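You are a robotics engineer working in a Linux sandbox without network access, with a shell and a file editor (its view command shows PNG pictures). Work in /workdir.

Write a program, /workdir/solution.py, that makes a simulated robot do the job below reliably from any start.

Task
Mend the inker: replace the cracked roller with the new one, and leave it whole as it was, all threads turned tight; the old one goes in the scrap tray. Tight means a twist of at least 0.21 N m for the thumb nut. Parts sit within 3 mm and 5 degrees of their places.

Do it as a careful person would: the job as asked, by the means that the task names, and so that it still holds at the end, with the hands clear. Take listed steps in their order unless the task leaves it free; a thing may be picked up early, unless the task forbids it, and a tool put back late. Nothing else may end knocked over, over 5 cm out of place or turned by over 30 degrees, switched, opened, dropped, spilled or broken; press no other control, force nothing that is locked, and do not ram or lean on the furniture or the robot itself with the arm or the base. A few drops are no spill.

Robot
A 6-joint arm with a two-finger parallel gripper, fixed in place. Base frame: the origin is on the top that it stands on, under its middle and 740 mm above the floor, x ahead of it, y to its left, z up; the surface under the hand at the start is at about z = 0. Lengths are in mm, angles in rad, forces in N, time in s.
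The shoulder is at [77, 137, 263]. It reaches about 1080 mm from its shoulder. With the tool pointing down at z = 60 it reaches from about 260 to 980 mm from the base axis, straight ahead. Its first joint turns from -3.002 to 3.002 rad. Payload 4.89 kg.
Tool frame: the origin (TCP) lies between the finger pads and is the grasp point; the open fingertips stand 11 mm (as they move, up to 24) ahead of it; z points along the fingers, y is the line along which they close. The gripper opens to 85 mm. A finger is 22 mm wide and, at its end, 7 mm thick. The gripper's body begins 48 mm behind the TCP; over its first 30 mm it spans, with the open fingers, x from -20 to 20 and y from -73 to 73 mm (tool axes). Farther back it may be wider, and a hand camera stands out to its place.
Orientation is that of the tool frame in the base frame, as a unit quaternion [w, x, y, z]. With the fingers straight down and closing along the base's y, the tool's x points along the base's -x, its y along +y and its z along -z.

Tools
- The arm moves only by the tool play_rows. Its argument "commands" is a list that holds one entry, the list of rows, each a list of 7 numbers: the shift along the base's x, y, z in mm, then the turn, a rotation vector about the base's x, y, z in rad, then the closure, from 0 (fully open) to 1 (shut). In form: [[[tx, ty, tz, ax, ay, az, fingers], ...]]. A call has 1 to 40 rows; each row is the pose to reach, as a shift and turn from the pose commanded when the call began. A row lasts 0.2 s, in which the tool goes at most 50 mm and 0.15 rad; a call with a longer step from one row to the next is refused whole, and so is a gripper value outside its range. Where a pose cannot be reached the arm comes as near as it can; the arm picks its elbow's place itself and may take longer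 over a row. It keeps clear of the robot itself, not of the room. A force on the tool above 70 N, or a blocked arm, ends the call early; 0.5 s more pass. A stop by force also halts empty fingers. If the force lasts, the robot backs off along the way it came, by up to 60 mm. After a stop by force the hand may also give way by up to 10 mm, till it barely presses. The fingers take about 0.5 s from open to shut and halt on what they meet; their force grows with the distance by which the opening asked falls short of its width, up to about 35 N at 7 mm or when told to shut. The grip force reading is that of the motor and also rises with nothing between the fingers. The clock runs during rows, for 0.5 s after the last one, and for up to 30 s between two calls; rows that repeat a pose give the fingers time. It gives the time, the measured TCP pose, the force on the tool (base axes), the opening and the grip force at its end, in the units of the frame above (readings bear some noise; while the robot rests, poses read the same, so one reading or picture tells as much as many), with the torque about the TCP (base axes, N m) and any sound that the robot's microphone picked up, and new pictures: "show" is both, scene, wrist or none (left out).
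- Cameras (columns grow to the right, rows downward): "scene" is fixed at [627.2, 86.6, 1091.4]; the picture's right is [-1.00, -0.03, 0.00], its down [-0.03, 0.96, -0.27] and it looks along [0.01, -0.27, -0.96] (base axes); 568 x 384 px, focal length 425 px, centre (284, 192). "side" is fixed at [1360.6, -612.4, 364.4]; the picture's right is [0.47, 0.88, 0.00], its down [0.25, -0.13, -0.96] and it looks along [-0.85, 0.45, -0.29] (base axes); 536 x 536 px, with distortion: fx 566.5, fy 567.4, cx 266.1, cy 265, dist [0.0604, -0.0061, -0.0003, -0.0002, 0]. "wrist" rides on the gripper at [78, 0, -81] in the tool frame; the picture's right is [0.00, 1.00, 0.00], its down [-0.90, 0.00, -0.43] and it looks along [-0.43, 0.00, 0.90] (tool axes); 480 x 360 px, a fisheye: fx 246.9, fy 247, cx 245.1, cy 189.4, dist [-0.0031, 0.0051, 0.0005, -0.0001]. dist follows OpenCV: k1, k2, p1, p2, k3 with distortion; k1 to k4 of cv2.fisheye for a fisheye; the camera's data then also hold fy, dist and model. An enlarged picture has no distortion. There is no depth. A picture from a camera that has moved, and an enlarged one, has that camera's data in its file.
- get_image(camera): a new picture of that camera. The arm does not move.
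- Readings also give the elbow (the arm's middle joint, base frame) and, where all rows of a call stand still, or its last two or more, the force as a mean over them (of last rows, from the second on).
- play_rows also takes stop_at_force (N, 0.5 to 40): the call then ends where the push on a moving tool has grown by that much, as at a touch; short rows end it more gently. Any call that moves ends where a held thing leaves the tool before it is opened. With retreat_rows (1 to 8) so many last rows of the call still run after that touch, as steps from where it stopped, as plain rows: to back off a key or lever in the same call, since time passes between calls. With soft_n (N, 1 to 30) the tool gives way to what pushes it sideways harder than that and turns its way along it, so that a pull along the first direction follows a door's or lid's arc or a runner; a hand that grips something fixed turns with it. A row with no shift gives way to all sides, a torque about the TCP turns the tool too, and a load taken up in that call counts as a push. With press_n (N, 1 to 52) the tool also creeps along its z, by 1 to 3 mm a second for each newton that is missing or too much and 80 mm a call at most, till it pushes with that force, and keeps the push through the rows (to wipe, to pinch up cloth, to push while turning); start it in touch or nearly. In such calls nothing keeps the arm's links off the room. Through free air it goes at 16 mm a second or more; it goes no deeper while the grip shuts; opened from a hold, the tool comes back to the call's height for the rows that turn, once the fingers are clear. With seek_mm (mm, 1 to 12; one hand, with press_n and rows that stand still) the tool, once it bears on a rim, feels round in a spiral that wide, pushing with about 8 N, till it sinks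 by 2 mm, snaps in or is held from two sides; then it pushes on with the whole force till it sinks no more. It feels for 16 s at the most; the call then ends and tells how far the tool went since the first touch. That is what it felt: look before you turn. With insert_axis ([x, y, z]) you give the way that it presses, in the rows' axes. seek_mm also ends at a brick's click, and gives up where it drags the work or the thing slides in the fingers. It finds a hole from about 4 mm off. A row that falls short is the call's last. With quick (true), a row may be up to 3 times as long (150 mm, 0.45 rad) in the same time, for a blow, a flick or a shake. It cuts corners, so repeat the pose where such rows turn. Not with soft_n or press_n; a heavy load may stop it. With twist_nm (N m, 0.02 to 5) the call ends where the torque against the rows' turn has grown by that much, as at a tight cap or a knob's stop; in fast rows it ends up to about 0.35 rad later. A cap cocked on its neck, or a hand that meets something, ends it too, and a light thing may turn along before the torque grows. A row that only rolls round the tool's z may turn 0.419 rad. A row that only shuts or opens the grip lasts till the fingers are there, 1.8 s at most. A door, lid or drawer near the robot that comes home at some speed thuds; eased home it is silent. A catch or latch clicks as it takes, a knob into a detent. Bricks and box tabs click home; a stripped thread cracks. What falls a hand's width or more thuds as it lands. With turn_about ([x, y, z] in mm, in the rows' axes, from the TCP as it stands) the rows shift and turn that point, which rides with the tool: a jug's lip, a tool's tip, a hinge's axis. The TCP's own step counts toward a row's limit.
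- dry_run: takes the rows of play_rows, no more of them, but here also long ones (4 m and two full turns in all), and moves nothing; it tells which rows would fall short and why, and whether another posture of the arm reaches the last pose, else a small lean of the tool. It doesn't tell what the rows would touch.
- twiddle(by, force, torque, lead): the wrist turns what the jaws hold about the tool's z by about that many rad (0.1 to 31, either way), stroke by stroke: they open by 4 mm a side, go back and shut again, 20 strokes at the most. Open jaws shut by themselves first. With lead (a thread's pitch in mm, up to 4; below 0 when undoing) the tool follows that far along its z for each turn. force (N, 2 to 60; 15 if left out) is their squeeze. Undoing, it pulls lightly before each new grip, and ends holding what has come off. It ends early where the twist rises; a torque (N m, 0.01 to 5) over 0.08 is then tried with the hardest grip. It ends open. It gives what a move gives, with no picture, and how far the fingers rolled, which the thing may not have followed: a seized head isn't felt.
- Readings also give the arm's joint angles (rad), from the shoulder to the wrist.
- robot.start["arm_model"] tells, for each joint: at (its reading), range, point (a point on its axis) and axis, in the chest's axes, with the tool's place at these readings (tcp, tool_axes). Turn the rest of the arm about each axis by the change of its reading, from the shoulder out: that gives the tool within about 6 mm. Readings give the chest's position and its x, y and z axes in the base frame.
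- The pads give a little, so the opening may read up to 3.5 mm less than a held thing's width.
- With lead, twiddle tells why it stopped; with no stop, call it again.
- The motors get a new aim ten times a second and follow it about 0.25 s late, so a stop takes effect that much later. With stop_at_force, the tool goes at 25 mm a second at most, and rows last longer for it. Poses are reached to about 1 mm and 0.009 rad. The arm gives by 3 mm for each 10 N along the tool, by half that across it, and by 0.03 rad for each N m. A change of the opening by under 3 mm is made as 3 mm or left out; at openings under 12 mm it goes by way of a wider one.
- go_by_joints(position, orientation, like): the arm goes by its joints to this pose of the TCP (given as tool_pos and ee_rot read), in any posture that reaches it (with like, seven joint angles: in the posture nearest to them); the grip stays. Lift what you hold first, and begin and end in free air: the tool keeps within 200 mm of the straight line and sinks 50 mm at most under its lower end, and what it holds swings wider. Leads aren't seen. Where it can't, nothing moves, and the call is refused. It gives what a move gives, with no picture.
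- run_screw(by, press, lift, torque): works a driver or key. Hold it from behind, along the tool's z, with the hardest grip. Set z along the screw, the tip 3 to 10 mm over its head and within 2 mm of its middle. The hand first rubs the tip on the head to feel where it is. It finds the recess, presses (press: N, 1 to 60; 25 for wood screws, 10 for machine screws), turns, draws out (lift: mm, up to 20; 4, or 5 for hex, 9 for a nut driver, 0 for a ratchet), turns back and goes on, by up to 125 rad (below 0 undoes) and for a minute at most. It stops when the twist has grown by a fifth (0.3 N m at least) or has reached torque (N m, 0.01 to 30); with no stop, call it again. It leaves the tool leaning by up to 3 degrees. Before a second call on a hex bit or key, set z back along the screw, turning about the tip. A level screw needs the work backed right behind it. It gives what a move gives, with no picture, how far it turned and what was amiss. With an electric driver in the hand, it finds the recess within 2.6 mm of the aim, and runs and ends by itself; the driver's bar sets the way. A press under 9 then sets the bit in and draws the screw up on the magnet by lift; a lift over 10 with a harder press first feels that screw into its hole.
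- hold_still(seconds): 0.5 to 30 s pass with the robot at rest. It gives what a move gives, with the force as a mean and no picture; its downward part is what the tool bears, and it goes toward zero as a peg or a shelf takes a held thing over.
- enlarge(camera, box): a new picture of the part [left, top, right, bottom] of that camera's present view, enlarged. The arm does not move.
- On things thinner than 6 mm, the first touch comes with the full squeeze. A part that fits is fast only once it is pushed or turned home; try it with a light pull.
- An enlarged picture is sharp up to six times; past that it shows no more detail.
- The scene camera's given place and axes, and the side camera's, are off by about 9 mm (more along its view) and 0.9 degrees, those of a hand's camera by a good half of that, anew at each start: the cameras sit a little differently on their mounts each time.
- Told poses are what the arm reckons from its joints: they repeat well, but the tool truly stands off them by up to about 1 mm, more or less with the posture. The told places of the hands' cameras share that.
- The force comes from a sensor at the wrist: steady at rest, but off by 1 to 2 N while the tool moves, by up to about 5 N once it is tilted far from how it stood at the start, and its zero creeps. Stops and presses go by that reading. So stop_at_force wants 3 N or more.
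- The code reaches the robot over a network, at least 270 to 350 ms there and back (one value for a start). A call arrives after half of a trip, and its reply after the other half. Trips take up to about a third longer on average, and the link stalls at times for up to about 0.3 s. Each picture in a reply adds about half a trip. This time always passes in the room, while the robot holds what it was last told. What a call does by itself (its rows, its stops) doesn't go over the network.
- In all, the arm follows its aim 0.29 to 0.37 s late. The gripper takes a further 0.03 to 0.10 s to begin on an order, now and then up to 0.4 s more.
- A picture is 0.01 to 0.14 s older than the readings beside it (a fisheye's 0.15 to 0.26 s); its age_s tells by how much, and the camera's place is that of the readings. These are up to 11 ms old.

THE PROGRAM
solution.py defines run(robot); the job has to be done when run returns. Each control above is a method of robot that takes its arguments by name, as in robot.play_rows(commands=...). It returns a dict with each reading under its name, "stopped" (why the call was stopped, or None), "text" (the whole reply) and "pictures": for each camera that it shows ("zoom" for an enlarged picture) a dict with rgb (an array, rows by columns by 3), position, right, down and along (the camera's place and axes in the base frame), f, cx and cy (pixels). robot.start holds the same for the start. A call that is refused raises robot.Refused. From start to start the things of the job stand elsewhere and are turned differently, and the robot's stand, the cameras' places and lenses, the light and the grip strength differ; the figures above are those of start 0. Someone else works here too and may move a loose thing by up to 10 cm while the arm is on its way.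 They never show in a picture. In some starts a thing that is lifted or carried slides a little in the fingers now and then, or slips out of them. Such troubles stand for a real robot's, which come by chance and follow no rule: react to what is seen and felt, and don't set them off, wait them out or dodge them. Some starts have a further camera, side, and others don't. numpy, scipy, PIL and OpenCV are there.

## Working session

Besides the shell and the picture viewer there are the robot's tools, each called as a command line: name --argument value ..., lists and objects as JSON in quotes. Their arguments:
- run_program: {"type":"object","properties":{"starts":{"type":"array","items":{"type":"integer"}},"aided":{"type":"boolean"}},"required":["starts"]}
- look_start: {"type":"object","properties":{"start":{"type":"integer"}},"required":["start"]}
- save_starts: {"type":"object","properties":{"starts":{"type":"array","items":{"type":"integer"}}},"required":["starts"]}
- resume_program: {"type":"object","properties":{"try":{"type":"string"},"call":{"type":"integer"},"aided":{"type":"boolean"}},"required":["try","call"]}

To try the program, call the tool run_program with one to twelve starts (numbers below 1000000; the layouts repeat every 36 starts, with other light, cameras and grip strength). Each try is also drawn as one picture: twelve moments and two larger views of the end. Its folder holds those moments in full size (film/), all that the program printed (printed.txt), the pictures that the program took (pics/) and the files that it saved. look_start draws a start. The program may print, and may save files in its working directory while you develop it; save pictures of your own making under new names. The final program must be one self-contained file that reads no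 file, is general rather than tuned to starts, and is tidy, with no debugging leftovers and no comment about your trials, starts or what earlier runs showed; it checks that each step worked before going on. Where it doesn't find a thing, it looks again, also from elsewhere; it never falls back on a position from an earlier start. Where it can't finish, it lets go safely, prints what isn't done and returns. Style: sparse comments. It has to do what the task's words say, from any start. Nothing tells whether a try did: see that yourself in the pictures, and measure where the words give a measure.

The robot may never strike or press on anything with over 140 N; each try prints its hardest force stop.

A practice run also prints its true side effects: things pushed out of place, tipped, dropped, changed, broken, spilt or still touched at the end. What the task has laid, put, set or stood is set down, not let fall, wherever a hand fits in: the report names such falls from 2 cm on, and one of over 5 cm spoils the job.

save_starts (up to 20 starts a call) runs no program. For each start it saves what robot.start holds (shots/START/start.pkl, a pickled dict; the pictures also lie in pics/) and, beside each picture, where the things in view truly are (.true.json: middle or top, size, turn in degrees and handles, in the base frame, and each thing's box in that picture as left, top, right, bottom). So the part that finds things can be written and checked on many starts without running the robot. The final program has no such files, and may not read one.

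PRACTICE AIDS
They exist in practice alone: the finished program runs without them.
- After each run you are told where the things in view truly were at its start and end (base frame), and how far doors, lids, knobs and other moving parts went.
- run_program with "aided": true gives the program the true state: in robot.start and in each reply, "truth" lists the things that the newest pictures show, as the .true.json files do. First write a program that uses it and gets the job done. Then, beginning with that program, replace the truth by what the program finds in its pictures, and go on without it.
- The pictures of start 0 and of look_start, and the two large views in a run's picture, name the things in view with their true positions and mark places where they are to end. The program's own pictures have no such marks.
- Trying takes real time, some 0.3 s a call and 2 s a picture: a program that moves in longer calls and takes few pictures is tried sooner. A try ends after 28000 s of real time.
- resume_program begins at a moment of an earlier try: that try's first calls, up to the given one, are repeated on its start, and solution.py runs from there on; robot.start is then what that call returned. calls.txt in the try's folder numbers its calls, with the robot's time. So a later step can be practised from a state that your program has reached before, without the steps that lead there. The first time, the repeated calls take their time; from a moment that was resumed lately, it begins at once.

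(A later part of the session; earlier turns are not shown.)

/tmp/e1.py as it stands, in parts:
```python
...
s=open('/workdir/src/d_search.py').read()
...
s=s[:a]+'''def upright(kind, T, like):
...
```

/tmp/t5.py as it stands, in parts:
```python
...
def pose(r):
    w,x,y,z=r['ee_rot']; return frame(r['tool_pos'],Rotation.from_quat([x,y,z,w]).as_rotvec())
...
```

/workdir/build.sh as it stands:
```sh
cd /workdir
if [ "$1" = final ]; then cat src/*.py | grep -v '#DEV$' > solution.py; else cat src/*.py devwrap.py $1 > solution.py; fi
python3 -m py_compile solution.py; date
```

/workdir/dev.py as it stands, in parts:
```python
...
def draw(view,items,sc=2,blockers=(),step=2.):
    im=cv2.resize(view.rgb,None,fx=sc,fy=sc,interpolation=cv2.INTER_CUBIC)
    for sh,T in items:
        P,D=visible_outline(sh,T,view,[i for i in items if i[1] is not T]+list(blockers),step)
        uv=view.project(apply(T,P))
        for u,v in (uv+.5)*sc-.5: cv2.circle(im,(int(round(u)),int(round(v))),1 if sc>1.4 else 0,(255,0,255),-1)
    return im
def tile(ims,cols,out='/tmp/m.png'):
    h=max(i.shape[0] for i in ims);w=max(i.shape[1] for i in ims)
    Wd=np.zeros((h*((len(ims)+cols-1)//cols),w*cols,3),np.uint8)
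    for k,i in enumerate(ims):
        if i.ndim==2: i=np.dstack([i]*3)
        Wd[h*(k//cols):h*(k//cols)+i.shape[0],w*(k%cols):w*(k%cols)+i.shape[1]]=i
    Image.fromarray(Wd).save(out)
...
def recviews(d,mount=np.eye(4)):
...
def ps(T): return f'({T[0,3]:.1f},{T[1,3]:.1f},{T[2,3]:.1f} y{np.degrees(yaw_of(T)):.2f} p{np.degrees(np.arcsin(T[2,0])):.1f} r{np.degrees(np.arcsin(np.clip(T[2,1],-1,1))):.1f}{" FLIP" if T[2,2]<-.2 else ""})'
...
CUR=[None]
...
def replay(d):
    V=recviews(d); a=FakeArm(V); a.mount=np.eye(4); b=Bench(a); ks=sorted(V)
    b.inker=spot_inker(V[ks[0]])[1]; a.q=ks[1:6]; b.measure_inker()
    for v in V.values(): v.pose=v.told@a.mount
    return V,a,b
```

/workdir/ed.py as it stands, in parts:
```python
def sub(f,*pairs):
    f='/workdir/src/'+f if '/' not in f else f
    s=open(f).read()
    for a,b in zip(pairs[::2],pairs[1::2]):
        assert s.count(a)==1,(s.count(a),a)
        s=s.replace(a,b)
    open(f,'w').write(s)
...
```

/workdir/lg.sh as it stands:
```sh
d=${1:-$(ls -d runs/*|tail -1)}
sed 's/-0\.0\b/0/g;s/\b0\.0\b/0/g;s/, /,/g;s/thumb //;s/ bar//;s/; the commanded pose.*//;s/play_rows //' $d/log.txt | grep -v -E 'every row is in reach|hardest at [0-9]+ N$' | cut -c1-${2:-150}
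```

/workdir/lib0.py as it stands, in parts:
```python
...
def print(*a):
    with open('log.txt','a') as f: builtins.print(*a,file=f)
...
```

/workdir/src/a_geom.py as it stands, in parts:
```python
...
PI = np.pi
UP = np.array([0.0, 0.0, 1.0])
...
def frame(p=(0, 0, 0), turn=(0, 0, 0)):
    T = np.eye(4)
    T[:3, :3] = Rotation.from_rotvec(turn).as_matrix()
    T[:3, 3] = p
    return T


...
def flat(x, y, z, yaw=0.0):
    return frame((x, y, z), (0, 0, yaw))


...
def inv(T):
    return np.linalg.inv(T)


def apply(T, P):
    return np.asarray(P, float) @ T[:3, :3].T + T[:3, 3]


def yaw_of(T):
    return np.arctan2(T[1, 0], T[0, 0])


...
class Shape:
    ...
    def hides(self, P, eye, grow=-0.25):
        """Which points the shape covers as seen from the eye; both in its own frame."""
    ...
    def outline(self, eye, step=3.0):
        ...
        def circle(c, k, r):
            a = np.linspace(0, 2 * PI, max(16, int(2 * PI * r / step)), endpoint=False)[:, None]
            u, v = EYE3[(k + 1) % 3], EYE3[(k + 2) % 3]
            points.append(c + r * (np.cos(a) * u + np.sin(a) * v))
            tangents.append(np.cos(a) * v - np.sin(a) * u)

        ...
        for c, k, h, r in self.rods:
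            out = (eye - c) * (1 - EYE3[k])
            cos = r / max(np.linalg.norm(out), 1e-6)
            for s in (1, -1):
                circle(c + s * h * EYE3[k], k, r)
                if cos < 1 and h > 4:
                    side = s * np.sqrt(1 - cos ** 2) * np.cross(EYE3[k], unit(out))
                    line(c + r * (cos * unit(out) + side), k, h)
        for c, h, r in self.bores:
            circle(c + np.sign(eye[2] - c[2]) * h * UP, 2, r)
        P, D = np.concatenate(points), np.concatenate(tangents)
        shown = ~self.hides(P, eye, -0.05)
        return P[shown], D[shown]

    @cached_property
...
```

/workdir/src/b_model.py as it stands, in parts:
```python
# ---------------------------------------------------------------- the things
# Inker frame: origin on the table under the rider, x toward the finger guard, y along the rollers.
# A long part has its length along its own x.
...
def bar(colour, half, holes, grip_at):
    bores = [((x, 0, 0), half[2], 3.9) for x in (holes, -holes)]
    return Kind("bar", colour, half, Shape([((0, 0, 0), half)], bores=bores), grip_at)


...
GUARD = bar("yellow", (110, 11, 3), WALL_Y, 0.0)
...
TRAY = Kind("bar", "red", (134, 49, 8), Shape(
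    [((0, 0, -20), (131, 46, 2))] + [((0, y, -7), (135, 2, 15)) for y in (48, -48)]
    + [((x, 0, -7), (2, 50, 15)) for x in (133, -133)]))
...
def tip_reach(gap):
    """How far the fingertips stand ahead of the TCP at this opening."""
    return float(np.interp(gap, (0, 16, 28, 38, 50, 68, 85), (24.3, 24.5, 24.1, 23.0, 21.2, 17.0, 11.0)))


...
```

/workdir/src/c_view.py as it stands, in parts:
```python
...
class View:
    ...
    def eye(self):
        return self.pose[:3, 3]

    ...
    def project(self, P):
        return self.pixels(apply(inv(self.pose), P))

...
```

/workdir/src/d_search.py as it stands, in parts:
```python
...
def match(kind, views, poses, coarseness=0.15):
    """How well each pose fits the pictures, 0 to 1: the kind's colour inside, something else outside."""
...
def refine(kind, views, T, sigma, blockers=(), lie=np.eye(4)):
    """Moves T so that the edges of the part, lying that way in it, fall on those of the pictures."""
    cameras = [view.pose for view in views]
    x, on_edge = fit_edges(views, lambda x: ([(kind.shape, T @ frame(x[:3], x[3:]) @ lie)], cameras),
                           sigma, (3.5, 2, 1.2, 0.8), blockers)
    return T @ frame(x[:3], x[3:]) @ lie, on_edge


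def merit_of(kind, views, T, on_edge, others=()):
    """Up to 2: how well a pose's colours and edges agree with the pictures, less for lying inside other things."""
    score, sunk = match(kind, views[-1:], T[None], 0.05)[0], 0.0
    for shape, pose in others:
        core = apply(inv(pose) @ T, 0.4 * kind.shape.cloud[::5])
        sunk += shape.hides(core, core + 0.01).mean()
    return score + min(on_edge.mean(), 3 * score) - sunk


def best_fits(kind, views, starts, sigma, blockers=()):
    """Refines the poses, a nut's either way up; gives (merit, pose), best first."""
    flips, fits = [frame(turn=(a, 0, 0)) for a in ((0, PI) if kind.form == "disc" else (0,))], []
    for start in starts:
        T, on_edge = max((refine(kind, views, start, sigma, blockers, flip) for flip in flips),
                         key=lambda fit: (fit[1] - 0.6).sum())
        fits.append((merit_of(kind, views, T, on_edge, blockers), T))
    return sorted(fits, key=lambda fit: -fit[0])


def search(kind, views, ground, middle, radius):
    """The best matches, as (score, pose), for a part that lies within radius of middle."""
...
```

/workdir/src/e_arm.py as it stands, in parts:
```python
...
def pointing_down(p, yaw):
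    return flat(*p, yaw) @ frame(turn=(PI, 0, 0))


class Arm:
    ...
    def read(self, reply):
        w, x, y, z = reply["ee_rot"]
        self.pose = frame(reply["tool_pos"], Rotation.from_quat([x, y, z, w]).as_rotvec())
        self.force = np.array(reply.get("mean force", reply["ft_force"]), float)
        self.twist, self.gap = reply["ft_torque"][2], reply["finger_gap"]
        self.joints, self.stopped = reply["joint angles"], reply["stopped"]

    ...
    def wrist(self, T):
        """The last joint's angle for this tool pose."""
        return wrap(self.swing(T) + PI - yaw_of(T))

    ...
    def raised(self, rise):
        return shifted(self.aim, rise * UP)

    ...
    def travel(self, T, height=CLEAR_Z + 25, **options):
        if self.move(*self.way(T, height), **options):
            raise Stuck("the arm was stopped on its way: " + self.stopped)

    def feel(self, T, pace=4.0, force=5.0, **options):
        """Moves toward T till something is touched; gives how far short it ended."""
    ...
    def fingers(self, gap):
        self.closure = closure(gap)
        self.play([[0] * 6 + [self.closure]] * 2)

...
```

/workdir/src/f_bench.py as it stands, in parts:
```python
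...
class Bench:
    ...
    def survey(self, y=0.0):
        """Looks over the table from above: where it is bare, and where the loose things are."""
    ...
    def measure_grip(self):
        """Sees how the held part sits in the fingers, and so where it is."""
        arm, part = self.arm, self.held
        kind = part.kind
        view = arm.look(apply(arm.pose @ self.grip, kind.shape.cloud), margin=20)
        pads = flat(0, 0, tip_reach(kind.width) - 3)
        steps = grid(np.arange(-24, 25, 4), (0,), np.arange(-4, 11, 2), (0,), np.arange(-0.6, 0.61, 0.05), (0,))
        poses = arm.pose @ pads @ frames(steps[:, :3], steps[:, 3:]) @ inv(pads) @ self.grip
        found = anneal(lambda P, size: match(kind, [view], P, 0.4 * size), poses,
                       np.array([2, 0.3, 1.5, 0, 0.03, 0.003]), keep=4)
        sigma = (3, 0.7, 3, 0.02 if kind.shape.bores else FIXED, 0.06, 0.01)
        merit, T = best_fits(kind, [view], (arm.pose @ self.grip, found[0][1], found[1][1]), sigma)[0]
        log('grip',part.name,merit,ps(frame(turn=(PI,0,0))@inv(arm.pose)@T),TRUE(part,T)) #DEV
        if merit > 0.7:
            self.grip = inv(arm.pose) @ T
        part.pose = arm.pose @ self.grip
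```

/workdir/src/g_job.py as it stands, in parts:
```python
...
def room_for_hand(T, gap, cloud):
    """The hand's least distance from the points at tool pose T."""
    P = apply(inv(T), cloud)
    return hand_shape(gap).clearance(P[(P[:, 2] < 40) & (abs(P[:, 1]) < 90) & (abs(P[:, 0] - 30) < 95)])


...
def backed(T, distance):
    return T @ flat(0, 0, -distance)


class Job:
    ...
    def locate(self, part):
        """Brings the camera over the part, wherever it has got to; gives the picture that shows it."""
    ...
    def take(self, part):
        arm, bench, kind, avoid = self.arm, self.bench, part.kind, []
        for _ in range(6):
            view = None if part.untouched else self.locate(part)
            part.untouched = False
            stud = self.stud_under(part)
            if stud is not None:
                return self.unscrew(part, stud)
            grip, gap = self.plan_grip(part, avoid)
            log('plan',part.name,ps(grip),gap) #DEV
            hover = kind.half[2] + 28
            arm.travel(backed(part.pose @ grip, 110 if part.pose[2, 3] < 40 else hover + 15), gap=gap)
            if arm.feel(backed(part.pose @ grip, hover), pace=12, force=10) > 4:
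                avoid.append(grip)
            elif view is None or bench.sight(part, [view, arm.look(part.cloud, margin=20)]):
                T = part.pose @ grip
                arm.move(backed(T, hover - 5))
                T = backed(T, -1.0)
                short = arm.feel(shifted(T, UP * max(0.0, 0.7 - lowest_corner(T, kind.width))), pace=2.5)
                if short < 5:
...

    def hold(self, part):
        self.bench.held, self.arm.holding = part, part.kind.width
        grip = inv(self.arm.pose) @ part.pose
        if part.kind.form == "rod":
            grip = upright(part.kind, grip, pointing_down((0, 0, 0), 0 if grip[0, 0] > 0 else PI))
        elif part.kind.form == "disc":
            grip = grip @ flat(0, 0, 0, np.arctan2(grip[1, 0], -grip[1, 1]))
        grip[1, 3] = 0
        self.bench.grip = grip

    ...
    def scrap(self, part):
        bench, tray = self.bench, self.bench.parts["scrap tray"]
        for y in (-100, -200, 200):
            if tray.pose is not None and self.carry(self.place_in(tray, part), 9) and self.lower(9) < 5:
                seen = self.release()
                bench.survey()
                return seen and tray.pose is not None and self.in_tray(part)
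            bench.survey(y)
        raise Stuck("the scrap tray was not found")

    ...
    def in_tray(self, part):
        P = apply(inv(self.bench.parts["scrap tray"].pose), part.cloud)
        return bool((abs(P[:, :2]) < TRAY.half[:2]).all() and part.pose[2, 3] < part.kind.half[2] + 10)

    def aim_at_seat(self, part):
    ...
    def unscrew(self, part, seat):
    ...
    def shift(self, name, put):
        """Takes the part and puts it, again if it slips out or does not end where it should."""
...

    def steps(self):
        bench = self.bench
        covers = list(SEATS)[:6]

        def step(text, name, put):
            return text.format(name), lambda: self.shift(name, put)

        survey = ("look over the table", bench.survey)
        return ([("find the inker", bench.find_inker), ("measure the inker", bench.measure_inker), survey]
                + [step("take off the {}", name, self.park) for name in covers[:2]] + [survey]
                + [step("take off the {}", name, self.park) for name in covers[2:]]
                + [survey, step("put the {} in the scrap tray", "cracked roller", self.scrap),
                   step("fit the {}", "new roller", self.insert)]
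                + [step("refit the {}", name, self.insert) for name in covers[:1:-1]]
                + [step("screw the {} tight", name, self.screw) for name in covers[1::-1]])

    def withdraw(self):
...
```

```bash
cd /workdir && cat dev.py; cat ed.py
```

```text
import json,glob,pickle,sys
import numpy as np, cv2
from PIL import Image
def loadpic(f):
    f=f.replace('.png','')
    d=json.load(open(f+'.json')); d['rgb']=np.array(Image.open(f+'.png').convert('RGB')); return d
def draw(view,items,sc=2,blockers=(),step=2.):
    im=cv2.resize(view.rgb,None,fx=sc,fy=sc,interpolation=cv2.INTER_CUBIC)
    for sh,T in items:
        P,D=visible_outline(sh,T,view,[i for i in items if i[1] is not T]+list(blockers),step)
        uv=view.project(apply(T,P))
        for u,v in (uv+.5)*sc-.5: cv2.circle(im,(int(round(u)),int(round(v))),1 if sc>1.4 else 0,(255,0,255),-1)
    return im
def tile(ims,cols,out='/tmp/m.png'):
    h=max(i.shape[0] for i in ims);w=max(i.shape[1] for i in ims)
    Wd=np.zeros((h*((len(ims)+cols-1)//cols),w*cols,3),np.uint8)
    for k,i in enumerate(ims):
        if i.ndim==2: i=np.dstack([i]*3)
        Wd[h*(k//cols):h*(k//cols)+i.shape[0],w*(k%cols):w*(k%cols)+i.shape[1]]=i
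    Image.fromarray(Wd).save(out)
def truth0(s):
    T={}
    for f in sorted(glob.glob(f'/workdir/shots/{s}/pics/*.true.json')):
        for t in json.load(open(f))['things']: T[t['name']]=t
    return T
def true_inker(s):
    t=truth0(s%36)['copper rider']; th=np.radians(t['yaw']-90); R=flat(0,0,0,th)
    q=np.round(apply(inv(R),t['centre'])/10)*10; q[2]=0
    return R@frame(q)
for _f in sorted(glob.glob('/workdir/src/*.py')): exec(compile(open(_f).read(),_f,'exec'))
def loadrec(d):
    st,L=pickle.load(open(d+'/rec.pkl','rb'))
    for n,k,r in L:
        for p in r['pictures'].values(): p['rgb']=cv2.imdecode(p['rgb'],1)
    return st,L
def recviews(d,mount=np.eye(4)):
    st,L=loadrec(d)
    class R: start=st
    a=Arm(R); V={}; gap=85
    for i,(n,k,r) in enumerate(L):
        gap=r.get('finger_gap',gap)
        for c,p in r['pictures'].items():
            if k.get('camera')!='wrist': continue
            v=View(p,mount); v.tool=v.told@inv(a.camera); v.hand=[(hand_shape(gap,False),v.tool)]; v.truth=r.get('truth',[]); v.gap=gap; V[i+1]=v
    return V
def ps(T): return f'({T[0,3]:.1f},{T[1,3]:.1f},{T[2,3]:.1f} y{np.degrees(yaw_of(T)):.2f} p{np.degrees(np.arcsin(T[2,0])):.1f} r{np.degrees(np.arcsin(np.clip(T[2,1],-1,1))):.1f}{" FLIP" if T[2,2]<-.2 else ""})'
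def log(*a): print(*[np.round(x,2).tolist() if isinstance(x,np.ndarray) else round(float(x),2) if isinstance(x,(float,np.floating)) else x for x in a])
CUR=[None]
def TRUE(part,T):
    c=[t for t in (CUR[0].truth if CUR[0] else []) if part.name.endswith(t['name']) and 'centre' in t]
    if not c: return ''
    p=apply(T,(0,0,-1.5 if part.kind is NUT else 0))
    t=min(c,key=lambda t:np.linalg.norm(p-t['centre']))
    return f"ERR {(p-t['centre']).round(1).tolist()} t{t['tilt']}"
class FakeArm:
    def __init__(s,V): s.V=V; s.q=[]; s.base=np.zeros(2)
    def look(s,*a,**k):
        v=s.V[s.q.pop(0)]; v.pose=v.told@s.mount; s.pose=v.tool; CUR[0]=v; return v
    def travel(s,*a,**k): pass
    def wrist(s,T): return 0
    def yaw_for(s,*a): return 0
def replay(d):
    V=recviews(d); a=FakeArm(V); a.mount=np.eye(4); b=Bench(a); ks=sorted(V)
    b.inker=spot_inker(V[ks[0]])[1]; a.q=ks[1:6]; b.measure_inker()
    for v in V.values(): v.pose=v.told@a.mount
    return V,a,b
def sub(f,*pairs):
    f='/workdir/src/'+f if '/' not in f else f
    s=open(f).read()
    for a,b in zip(pairs[::2],pairs[1::2]):
        assert s.count(a)==1,(s.count(a),a)
        s=s.replace(a,b)
    open(f,'w').write(s)
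def between(f,a,b,new):
    f='/workdir/src/'+f; s=open(f).read(); i=s.index(a); j=s.index(b,i) if b else len(s)
    open(f,'w').write(s[:i]+new+s[j:])
```

```bash
cd /workdir && cat > /tmp/t1.py <<'E'
exec(open('dev.py').read())
ims=[]
for d,ks in (('runs/014_start1',(345,398)),('runs/014_start5',(341,))):
    V,a,b=replay(d)
    for k in ks:
        v=V[k]; t=[t for t in v.truth if t['name']=='finger guard'][0]; print(t, v.rgb.shape, v.f)
        T=v.tool@frame(turn=(PI,0,0))@flat(0,0,-22.6)
        ims.append(v.rgb); ims.append(draw(v,[(GUARD.shape,T)],1))
tile(ims,6)
E
python3 /tmp/t1.py
```

```text
calib 0 0.76 (544.5,-119.9,0.0 y44.97 p0.0 r0.0) (3.5,3.0,11.4 y0.26 p-0.2 r-0.4)
{'name': 'finger guard', 'centre': [590.0, -72.0, 104.0], 'size': [220.0, 22.0, 6.0], 'yaw': 135.0, 'tilt': 0, 'foot_top_z': [100.0, 107.0]} (480, 480, 3) [275.7 275.7]
{'name': 'finger guard', 'centre': [590.0, -72.0, 107.0], 'size': [220.0, 22.0, 6.0], 'yaw': 136.0, 'tilt': 0, 'foot_top_z': [103.0, 110.0]} (480, 480, 3) [275.2 275.2]
calib 0 0.79 (509.6,-227.1,0.0 y44.93 p0.0 r0.0) (3.1,0.8,12.3 y0.12 p0.4 r0.3)
{'name': 'finger guard', 'centre': [555.0, -178.0, 104.0], 'size': [220.0, 22.0, 6.0], 'yaw': 135.0, 'tilt': 0, 'foot_top_z': [101.0, 107.0]} (480, 480, 3) [276.5 276.5]
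```

View /tmp/m.png

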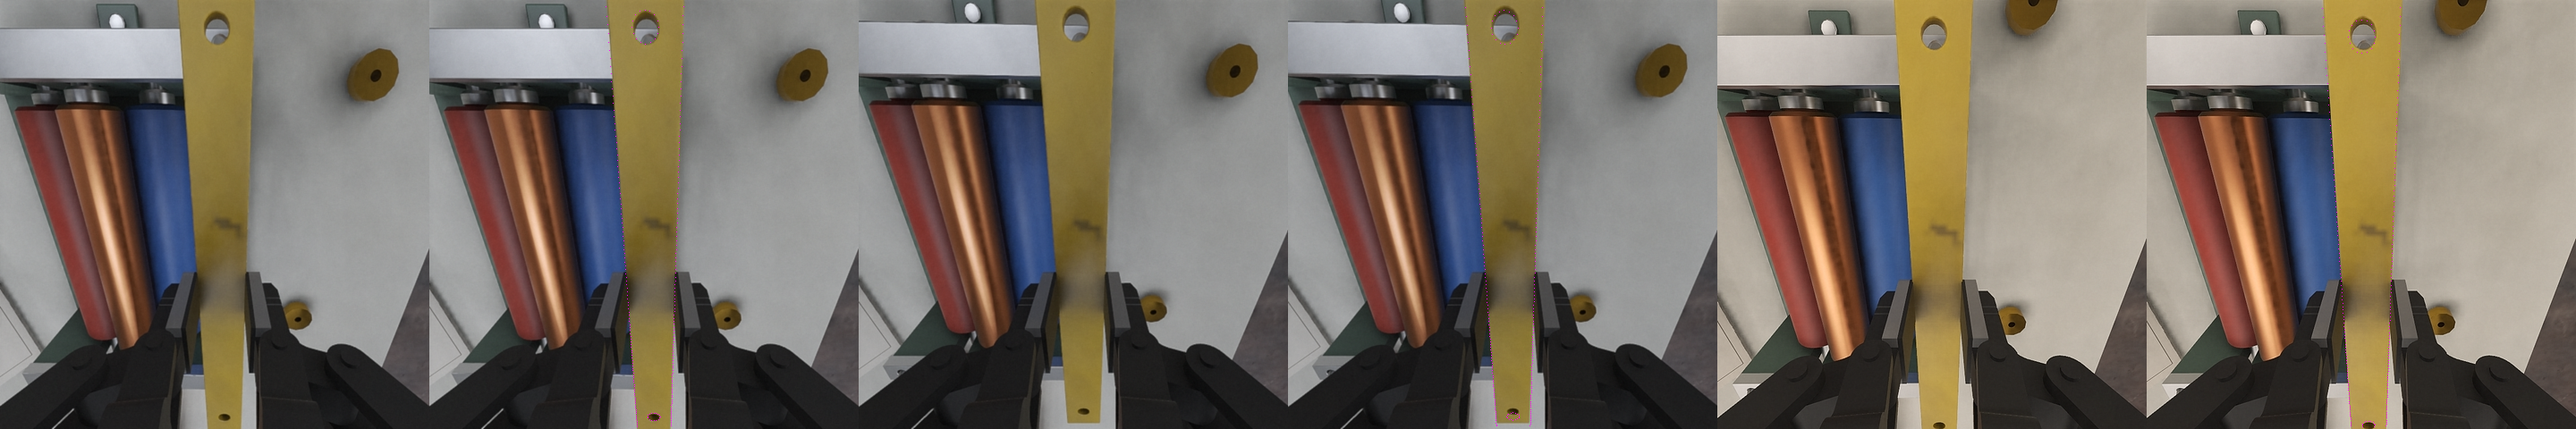

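```bash
cd /workdir && cp -r src src_v2 && cat > /tmp/evalgrip.py <<'E'
import re,sys
exec(open('dev.py').read())
_log=log
def parse(s):
    x,y,z,ya,p,r=map(float,re.match(r'\(([-\d.]+),([-\d.]+),([-\d.]+) y([-\d.]+) p([-\d.]+) r([-\d.]+)',s).groups())
    return flat(x,y,z,np.radians(ya))@frame(turn=(0,-np.radians(p),0))@frame(turn=(np.radians(r),0,0))
pat=sys.argv[1]
for d in sys.argv[2:]:
    log=lambda *a:None
    V,a,b=replay(d)
    cur=None; out=[]
    for l in open(d+'/log.txt'):
        m=re.match(r'\[(\d+)\] == (.*) (\w+)$',l)
        if m:
            if out: print(d[-7:],cur,' '.join(out))
            cur=m.group(2); act=m.group(3); out=[]; first=True; continue
        m=re.match(r'\[(\d+)\] grip (.*?) ([\d.]+) (\(.*?\))',l)
        if m and act in('insert','screw') and re.search(pat,cur) and len(out)<7:
            part=b.parts[cur]; b.held=part
            old=parse(m.group(4))
            if first: b.grip=frame(turn=(PI,0,0))@old
            first=False
            a.q=[int(m.group(1))]; a.pose=V[a.q[0]].tool
            b.measure_grip()
            new=frame(turn=(PI,0,0))@b.grip
            c=[t for t in CUR[0].truth if part.name.endswith(t['name'])]
            e=np.nan
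            if c:
                t=min(c,key=lambda t:np.linalg.norm(part.pose[:3,3]-t['centre'])); e=(part.pose[:3,3]-t['centre'])@a.pose[:3,0]
            out.append(f'{old[0,3]:.1f}>{new[0,3]:.1f}({e:.1f})')
    if out: print(d[-7:],cur,' '.join(out))
E
python3 - <<'E'
from ed import *
sub('a_geom.py','''        for c, h, r in self.bores:
            circle(c + np.sign(eye[2] - c[2]) * h * UP, 2, r)
        P, D = np.concatenate(points), np.concatenate(tangents)
        shown = ~self.hides(P, eye, -0.05)
        return P[shown], D[shown]
''','''        shown = [~self.hides(np.concatenate(points), eye, -0.05)]
        for c, h, r in self.bores:
            mouth = c + np.sign(eye[2] - c[2]) * h * UP
            for rim in (mouth, 2 * c - mouth):
                circle(rim, 2, r)
                through = points[-1] + (eye - points[-1]) * (mouth[2] - rim[2]) / (eye[2] - rim[2] + 1e-9)
                shown.append((np.linalg.norm(through - mouth, axis=1) < r + 1e-3) & (abs(eye[2] - c[2]) > h))
        shown = np.concatenate(shown)
        return np.concatenate(points)[shown], np.concatenate(tangents)[shown]
''')
E
(python3 /tmp/evalgrip.py 'guard|keeper|nut' runs/014_start1 runs/014_start5 runs/014_start0 > /tmp/o1 &  python3 /tmp/evalgrip.py 'guard|keeper|nut' runs/014_start29 runs/014_start4 runs/014_start9 > /tmp/o2; wait); cat /tmp/o1 /tmp/o2
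```

```text
_start1 second keeper bar 22.7>22.6(-0.2) 23.0>22.9(0.8) 23.0>22.9(0.3) 22.9>22.8(0.0)
_start1 first keeper bar 22.7>22.7(0.1) 23.0>23.0(0.6) 23.0>22.9(0.6) 23.0>22.9(0.6)
_start1 finger guard -2.0>-0.0(-0.3) -1.8>-1.9(-1.9) -3.8>-3.9(-4.1) -1.9>-4.1(-3.7) -1.9>-4.9(-4.9) -3.7>-3.8(-3.0) -1.8>-4.8(-4.6)
_start1 second thumb nut 0.0>0.4(-0.2) 0.5>0.4(0.4) 0.5>0.4(0.5)
_start1 first thumb nut -0.6>-0.7(-0.3) -0.7>-0.7(-0.4) -0.9>-1.1(-0.6)
_start5 second keeper bar 22.9>22.9(-0.0) 22.9>23.0(0.2) 22.9>22.9(-0.2) 22.8>22.9(-0.1)
_start5 first keeper bar 22.9>22.9(-1.3) 23.1>23.2(-0.6) 23.0>23.1(-0.2) 23.1>23.1(-0.2)
_start5 finger guard -1.2>-1.1(-3.0) -1.2>-1.1(-2.3) -1.2>-1.1(-2.4) 0.6>0.7(-0.9) -1.2>-1.1(-2.5) -1.0>-0.9(-1.9) -1.2>-1.1(-2.7)
_start5 second thumb nut -0.7>-1.2(-1.1) -0.6>-0.6(0.1) -0.6>-0.6(0.1)
_start5 first thumb nut -1.0>-0.9(-1.2) -0.8>-1.0(-0.2) -1.0>-0.4(0.7)
_start0 second keeper bar 23.4>24.0(0.6) 23.2>23.2(0.1) 23.3>23.2(0.0) 23.5>23.4(-0.0)
_start0 first keeper bar 23.8>23.6(0.8) 23.0>22.8(0.5) 22.9>22.8(-0.4) 23.1>23.0(-0.5)
_start0 finger guard 0.5>0.4(-0.3) 0.3>0.2(-0.5) 0.2>0.2(0.0) 0.5>1.8(1.4)
_start0 second thumb nut -0.3>-0.7(-0.4) -0.1>-0.6(-0.7) -0.3>-0.5(-0.5)
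_start0 first thumb nut -1.4>-1.3(-1.0) -0.6>-0.8(0.0) -0.5>-0.6(-0.2)
start29 second keeper bar 24.4>24.0(-0.2) 23.9>23.7(0.3) 23.9>23.7(0.3) 24.0>23.8(0.7) 23.8>23.7(0.7) 23.8>23.7(0.1)
start29 first keeper bar 24.0>23.8(-0.1) 23.6>23.4(0.4) 23.6>23.4(0.1) 23.7>23.4(0.5) 23.5>23.3(0.7) 23.6>23.4(1.1) 23.5>23.4(0.1)
start29 finger guard 0.7>0.5(0.3) 0.8>0.5(-0.3) 0.7>0.5(0.2) 0.8>0.5(0.1) 0.7>0.5(0.2) 0.8>0.6(-0.1) 0.7>0.4(0.2)
start29 second thumb nut -0.6>-0.8(-0.1) -0.5>-0.7(0.4) -0.5>-0.7(0.5)
start29 first thumb nut 0.5>0.2(0.1) 0.4>0.3(0.4) 0.5>0.3(0.1)
_start4 second keeper bar 22.6>22.5(-0.9) 22.8>22.8(-0.2) 22.8>22.8(-0.5) 22.9>22.8(-0.3) 22.8>22.8(-0.1) 22.9>22.9(-0.2)
_start4 first keeper bar 23.0>22.9(-1.1) 23.1>23.0(-0.4) 23.1>23.1(-0.5) 23.2>23.1(-0.3)
_start4 finger guard 0.5>0.4(-0.9) 0.4>0.4(-0.6) 0.4>0.3(-1.0) 0.5>0.4(-0.5)
_start4 second thumb nut -0.3>0.2(-0.2) 0.2>0.3(0.3) 0.3>0.4(0.2)
_start4 first thumb nut -0.7>-0.7(-0.4) -0.2>-0.1(0.3) -0.2>-0.0(0.0)
_start9 second keeper bar 23.3>23.3(-0.3) 23.3>23.4(0.5) 23.4>23.4(0.1) 23.5>23.6(0.5)
_start9 first keeper bar 22.9>22.9(0.3) 22.9>23.0(0.1) 23.0>23.0(0.3) 23.1>23.2(0.1)
_start9 finger guard 0.5>0.6(0.5) 0.4>0.5(0.4) 0.3>0.5(0.3) 0.4>0.5(0.9)
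_start9 second thumb nut -0.6>0.1(0.3) 0.0>0.2(-0.3) 0.2>0.2(0.3)
_start9 first thumb nut -0.2>-2.0(-1.4) 0.9>-0.2(-0.4) 1.2>0.1(0.3) -1.8>0.3(0.1)
```

```bash
cd /workdir && cat > /tmp/t1.py <<'E'
exec(open('dev.py').read())
ims=[]
for d,ks in (('runs/014_start1',(345,)),('runs/014_start5',(341,))):
    V,a,b=replay(d)
    for k in ks:
        v=V[k]
        for x in (2,0,-2,-4):
            T=v.tool@frame(turn=(PI,0,0))@flat(x,0,-22.6)
            T,oe=refine(GUARD,[v],T,(3, 0.7, 3, 0.02, 0.06, 0.01))
            print(x,ps(frame(turn=(PI,0,0))@inv(v.tool)@T),match(GUARD,[v],T[None],0.05),oe.mean(),len(oe),''.join('.#'[int(o)] for o in oe[-44:]))
            im=draw(v,[(GUARD.shape,T)],5); u,w=(v.project(apply(T,(96,0,3)))*5).astype(int)
            ims.append(im[max(w-140,0):w+140,u-140:u+140])
tile(ims,4)
E
python3 /tmp/t1.py
```

```text
calib 0 0.77 (544.5,-119.9,0.0 y44.97 p0.0 r0.0) (3.5,3.0,11.4 y0.26 p-0.2 r-0.4)
2 (1.7,0.0,-22.6 y-0.12 p-0.5 r0.2) [0.58417109] 0.8314606741573034 178 ####.....#...#.#....########.....########...
0 (-0.0,0.0,-23.0 y-0.14 p-0.3 r-0.1) [0.58356993] 0.949438202247191 178 #########.######.###############.###########
-2 (-2.1,0.1,-23.3 y-0.16 p0.1 r-0.0) [0.66243104] 0.8666666666666667 180 #######..........##..#.#...#####.###########
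-4 (-3.9,0.1,-23.7 y-0.17 p0.4 r0.1) [0.69851213] 0.8516483516483516 182 ####.#.............##.......################
calib 0 0.79 (509.6,-227.1,0.0 y44.93 p0.0 r0.0) (3.1,0.8,12.3 y0.12 p0.4 r0.3)
2 (0.8,-0.2,-22.2 y-0.13 p-0.4 r0.0) [0.55988601] 0.9281437125748503 167 ############################################
0 (0.8,-0.2,-22.2 y-0.14 p-0.4 r0.0) [0.55989186] 0.9341317365269461 167 ############################################
-2 (-1.1,-0.1,-22.5 y-0.15 p0.0 r0.0) [0.65158722] 0.8614457831325302 166 ##############..........###...#....#########
-4 (-5.2,-0.1,-23.5 y-0.18 p0.8 r0.1) [0.59486142] 0.8816568047337278 169 ###########.##...........##.#.....##########
```

View /tmp/m.png

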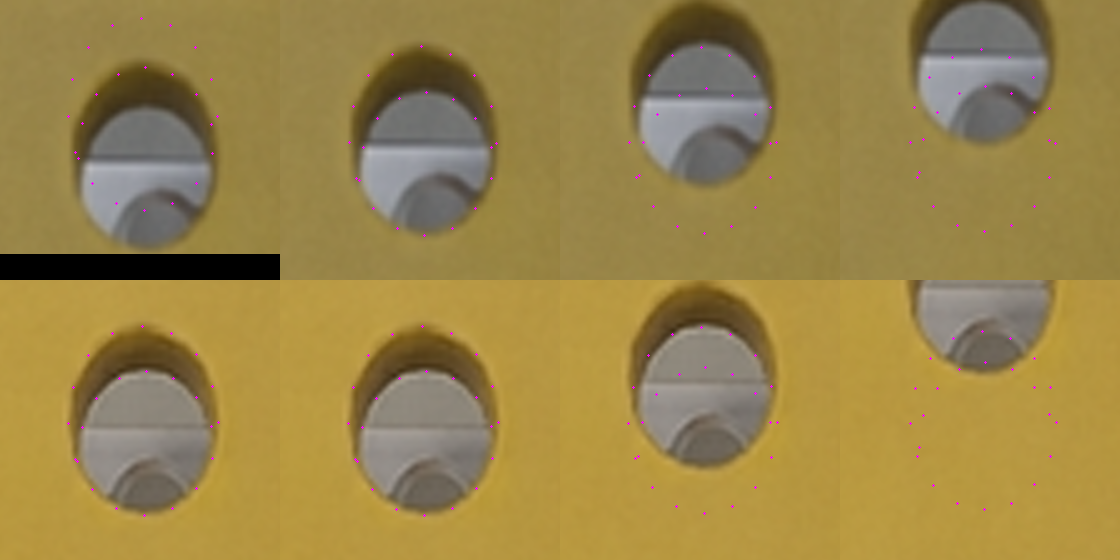

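```bash
cd /workdir && python3 - <<'E'
from ed import *
sub('d_search.py','def merit_of(kind, views, T, on_edge, others=()):','def merit_of(kind, views, T, on_edge, others=(), enough=1.0):',
'    return score + min(on_edge.mean(), 3 * score) - sunk','    return min(score, enough) + min(on_edge.mean(), 3 * score) - sunk',
'def best_fits(kind, views, starts, sigma, blockers=()):','def best_fits(kind, views, starts, sigma, blockers=(), enough=1.0):',
'merit_of(kind, views, T, on_edge, blockers), T))','merit_of(kind, views, T, on_edge, blockers, enough), T))')
sub('f_bench.py','found[0][1], found[1][1]), sigma)[0]','found[0][1], found[1][1]), sigma, enough=0.45)[0]')
sub('b_model.py','half[2], 3.9)','half[2], 3.8)')
E
(python3 /tmp/evalgrip.py 'guard|nut|roller|rider' runs/014_start1 runs/014_start5 runs/014_start0 > /tmp/o1 &  python3 /tmp/evalgrip.py 'guard|nut|roller|rider' runs/014_start29 runs/014_start4 runs/014_start9 > /tmp/o2; wait); cat /tmp/o1 /tmp/o2
cat > /tmp/t1.py <<'E'
exec(open('dev.py').read())
V=recviews('runs/014_start2'); last=None; ims=[]
for k,v in V.items():
    t=[(t['centre'],t['size'],t['yaw'],t['tilt']) for t in v.truth if t['name']=='keeper bar' and t['tilt']>30]
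    if t and t!=last: print(k,t); last=t; ims.append(v.rgb)
tile(ims[:6],3)
E
python3 /tmp/t1.py | head
```

```text
_start1 new roller 0.0>-0.1(0.2) 0.0>-0.1(-0.5) -0.1>-0.1(-0.3) -0.1>-0.1(-0.1)
_start1 copper rider -0.1>-0.2(-0.0) -0.2>-0.2(0.2) -0.2>-0.2(-0.2) -0.2>-0.2(-0.6)
_start1 finger guard -2.0>-0.0(-0.3) -1.8>0.0(0.0) -3.8>-0.0(-0.3) -1.9>-0.0(0.4) -1.9>-0.0(-0.0) -3.7>0.0(0.8) -1.8>0.0(0.3)
_start1 second thumb nut 0.0>0.4(-0.2) 0.5>0.4(0.4) 0.5>0.4(0.5)
_start1 first thumb nut -0.6>-0.7(-0.3) -0.7>-0.6(-0.4) -0.9>-0.5(-0.0)
_start5 new roller 0.2>0.2(-0.6) 0.1>0.2(-0.3) 0.1>0.2(-0.8) 0.1>0.2(-0.7)
_start5 copper rider 0.3>0.4(-0.6) 0.3>0.3(-0.5) 0.2>0.3(-0.5) 0.2>0.3(-0.7)
_start5 finger guard -1.2>0.8(-1.0) -1.2>0.8(-0.4) -1.2>0.8(-0.5) 0.6>0.8(-0.8) -1.2>0.8(-0.6) -1.0>0.8(-0.2) -1.2>0.8(-0.8)
_start5 second thumb nut -0.7>-0.6(-0.5) -0.6>-0.6(0.2) -0.6>-0.5(0.1)
_start5 first thumb nut -1.0>-0.9(-1.2) -0.8>-0.4(0.4) -1.0>-1.4(-0.4)
_start0 new roller -0.4>-0.5(-0.4) -0.4>-0.6(-0.1) -0.4>-0.6(0.1) -0.5>-0.6(-0.2)
_start0 copper rider 0.1>-0.0(-0.0) 0.1>-0.1(0.3) 0.1>-0.1(-0.2) 0.0>-0.1(-0.4)
_start0 finger guard 0.5>0.4(-0.3) 0.3>0.3(-0.4) 0.2>0.2(0.1) 0.5>0.2(-0.1)
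_start0 second thumb nut -0.3>-0.6(-0.2) -0.1>-0.6(-0.7) -0.3>-0.5(-0.4)
_start0 first thumb nut -1.4>-0.8(-0.5) -0.6>-0.7(0.1) -0.5>-0.6(-0.1)
start29 new roller -0.3>-0.6(-0.1) -0.2>-0.4(-0.5) -0.4>-0.6(-0.2) -0.2>-0.4(-0.4)
start29 copper rider 0.3>0.0(-0.4) 0.2>-0.0(-0.9) 0.2>-0.1(-0.6) 0.5>-0.2(-0.5)
start29 finger guard 0.7>0.5(0.3) 0.8>0.6(-0.3) 0.7>0.5(0.2) 0.8>0.5(0.0) 0.7>0.5(0.2) 0.8>0.5(-0.1) 0.7>0.5(0.3)
start29 second thumb nut -0.6>-0.8(-0.1) -0.5>-0.7(0.4) -0.5>-0.7(0.5)
start29 first thumb nut 0.5>0.3(0.1) 0.4>0.3(0.4) 0.5>0.3(0.1)
_start4 new roller 0.8>0.8(-0.8) 0.8>0.8(-0.4) 0.8>0.8(-0.9) 0.8>0.8(-0.8)
_start4 copper rider 0.1>0.1(0.2) 0.2>0.2(-0.1) 0.2>0.2(-0.2) 0.2>0.2(-0.0)
_start4 finger guard 0.5>0.5(-0.8) 0.4>0.4(-0.5) 0.4>0.4(-1.0) 0.5>0.3(-0.6)
_start4 second thumb nut -0.3>0.2(-0.2) 0.2>0.3(0.3) 0.3>0.4(0.2)
_start4 first thumb nut -0.7>-0.7(-0.4) -0.2>-0.1(0.3) -0.2>-0.0(0.0)
_start9 new roller -0.3>-0.2(0.7) -0.1>-0.0(0.2) 0.4>0.5(1.2) -0.2>-0.1(0.6) -0.1>-0.0(0.8) -0.2>-0.1(0.6)
_start9 copper rider -0.5>-0.4(0.4) -0.3>-0.2(0.2) -0.2>-0.2(0.8) -0.3>-0.2(1.1)
_start9 finger guard 0.5>0.6(0.5) 0.4>0.5(0.4) 0.3>0.5(0.3) 0.4>0.4(0.8)
_start9 second thumb nut -0.6>0.1(0.3) 0.0>0.2(-0.3) 0.2>0.3(0.3)
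_start9 first thumb nut -0.2>-0.1(0.5) 0.9>0.0(-0.2) 1.2>0.3(0.6) -1.8>0.4(0.2)
346 [([651.0, -279.0, 31.0], [16.0, 156.0, 9.0], 36.0, 180)]
348 [([506.0, -224.0, 123.0], [16.0, 156.0, 9.0], -46.0, 179)]
350 [([506.0, -224.0, 105.0], [16.0, 156.0, 9.0], -46.0, 180)]
355 [([506.0, -224.0, 80.0], [16.0, 156.0, 9.0], -45.0, 179)]
359 [([506.0, -224.0, 78.0], [16.0, 156.0, 9.0], -45.0, 180)]
```

View /tmp/m.png

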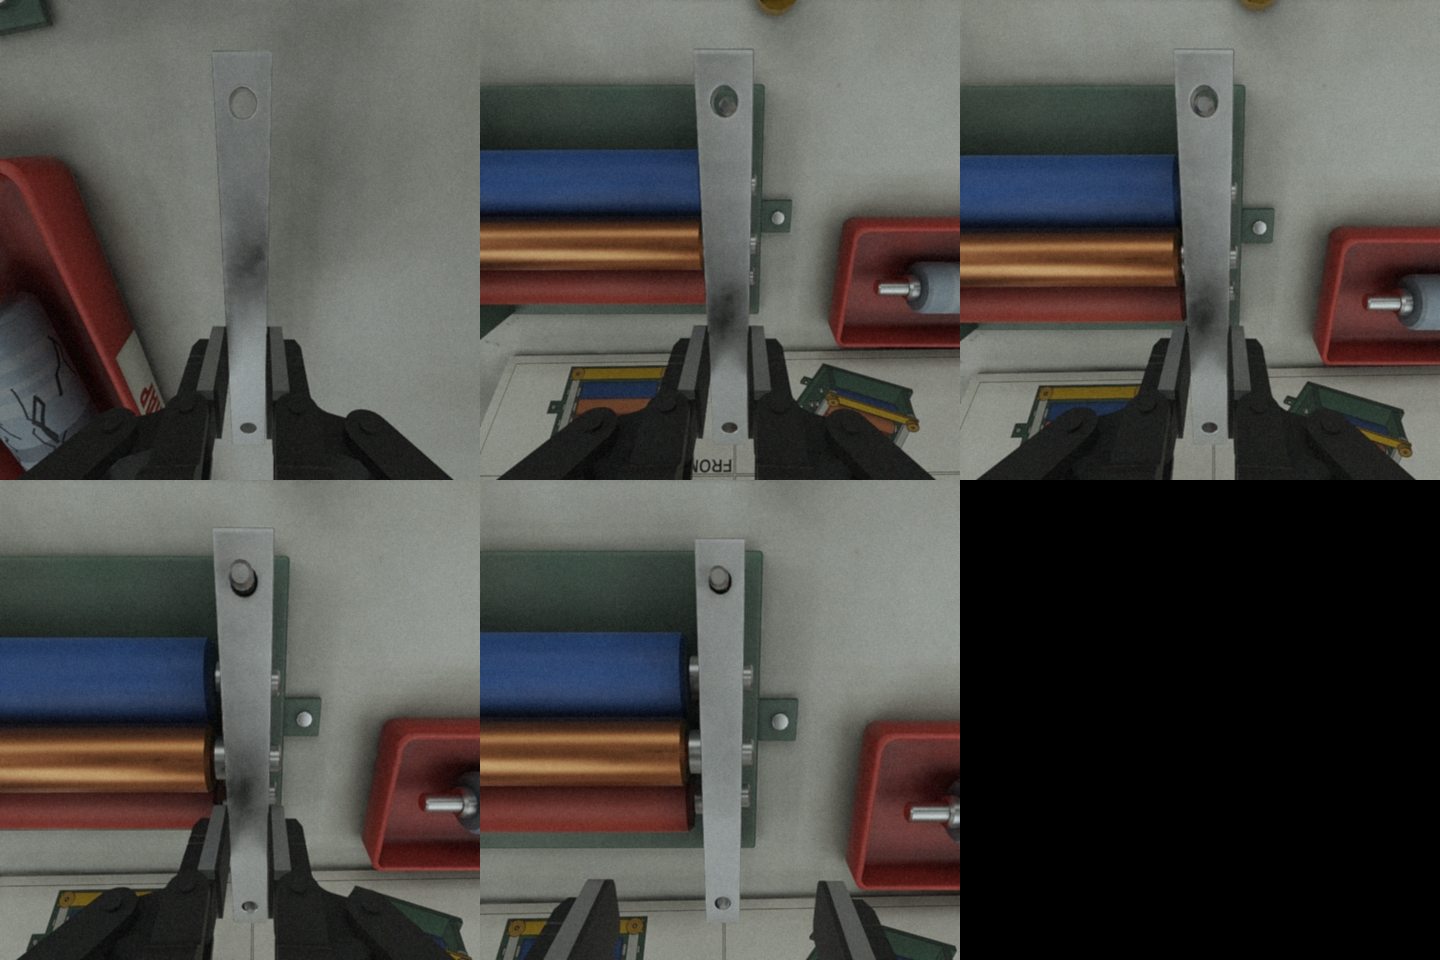

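```bash
cd /workdir && python3 - <<'E'
from ed import *
sub('g_job.py','''                return self.unscrew(part, stud)
''','''                return self.unscrew(part, stud)
            if kind.form == "bar" and abs(part.pose[2, 1]) > 0.85:
                self.topple(part)
                continue
''',
'''    def hold(self, part):
''','''    def topple(self, part):
        """Pushes a bar that stands on its edge over with the shut fingers."""
        arm, cloud = self.arm, self.bench.cloud(part)
        T = pointing_down(part.pose[:3, 3] + UP * (0.45 * part.kind.half[1] + tip_reach(0)), yaw_of(part.pose))
        if abs(arm.wrist(T)) > 2.7:
            T = T @ flat(0, 0, 0, PI)
        sweeps = [[T @ flat(0, side * y, 0) for y in (-17, 0, 17)] for side in (1, -1)]
        start, end, _ = max(sweeps, key=lambda sweep: min(room_for_hand(sweep[0], 0, cloud), 5)
                            + min(room_for_hand(sweep[2], 0, cloud), 25) / 10)
        arm.travel(backed(start, 60), gap=0)
        if arm.feel(start) < 3:
            arm.feel(end, pace=3)
        arm.feel(arm.raised(40), pace=6, force=12)

    def hold(self, part):
''',
'''    def steps(self):
''','''    def check_scrap(self):
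        old = self.bench.parts["cracked roller"]
        self.bench.survey()
        self.locate(old)
        if not self.in_tray(old):
            self.shift(old.name, self.scrap)

    def steps(self):
''',
'''for name in covers[1::-1]])''','''for name in covers[1::-1]]
                + [("check the scrap tray", self.check_scrap)])''',
'return seen and tray.pose is not None and self.in_tray(part)','return seen and self.in_tray(part)',
'''        P = apply(inv(self.bench.parts["scrap tray"].pose), part.cloud)
        return bool((abs(P[:, :2]) < TRAY.half[:2]).all() and part.pose[2, 3] < part.kind.half[2] + 10)
''','''        tray = self.bench.parts["scrap tray"].pose
        return bool(tray is not None and (abs(apply(inv(tray), part.cloud)[:, :2]) < TRAY.half[:2]).all()
                    and part.pose[2, 3] < part.kind.half[2] + 10)
''')
E
sh build.sh
cat > sm.sh <<'E'
for d in "$@"; do echo "## $d"; sh lg.sh $d 120 | grep -E 'LOST|insert [a-z ]+ [2-9] |missed|tighten not|start .* True|Trace|Error|crack[s ].*heard|thud' | cut -c1-110; sh lg.sh $d 120 | grep hunt | awk '!s[$1]++' | head -4; done
E
```

```text
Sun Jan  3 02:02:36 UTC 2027
```

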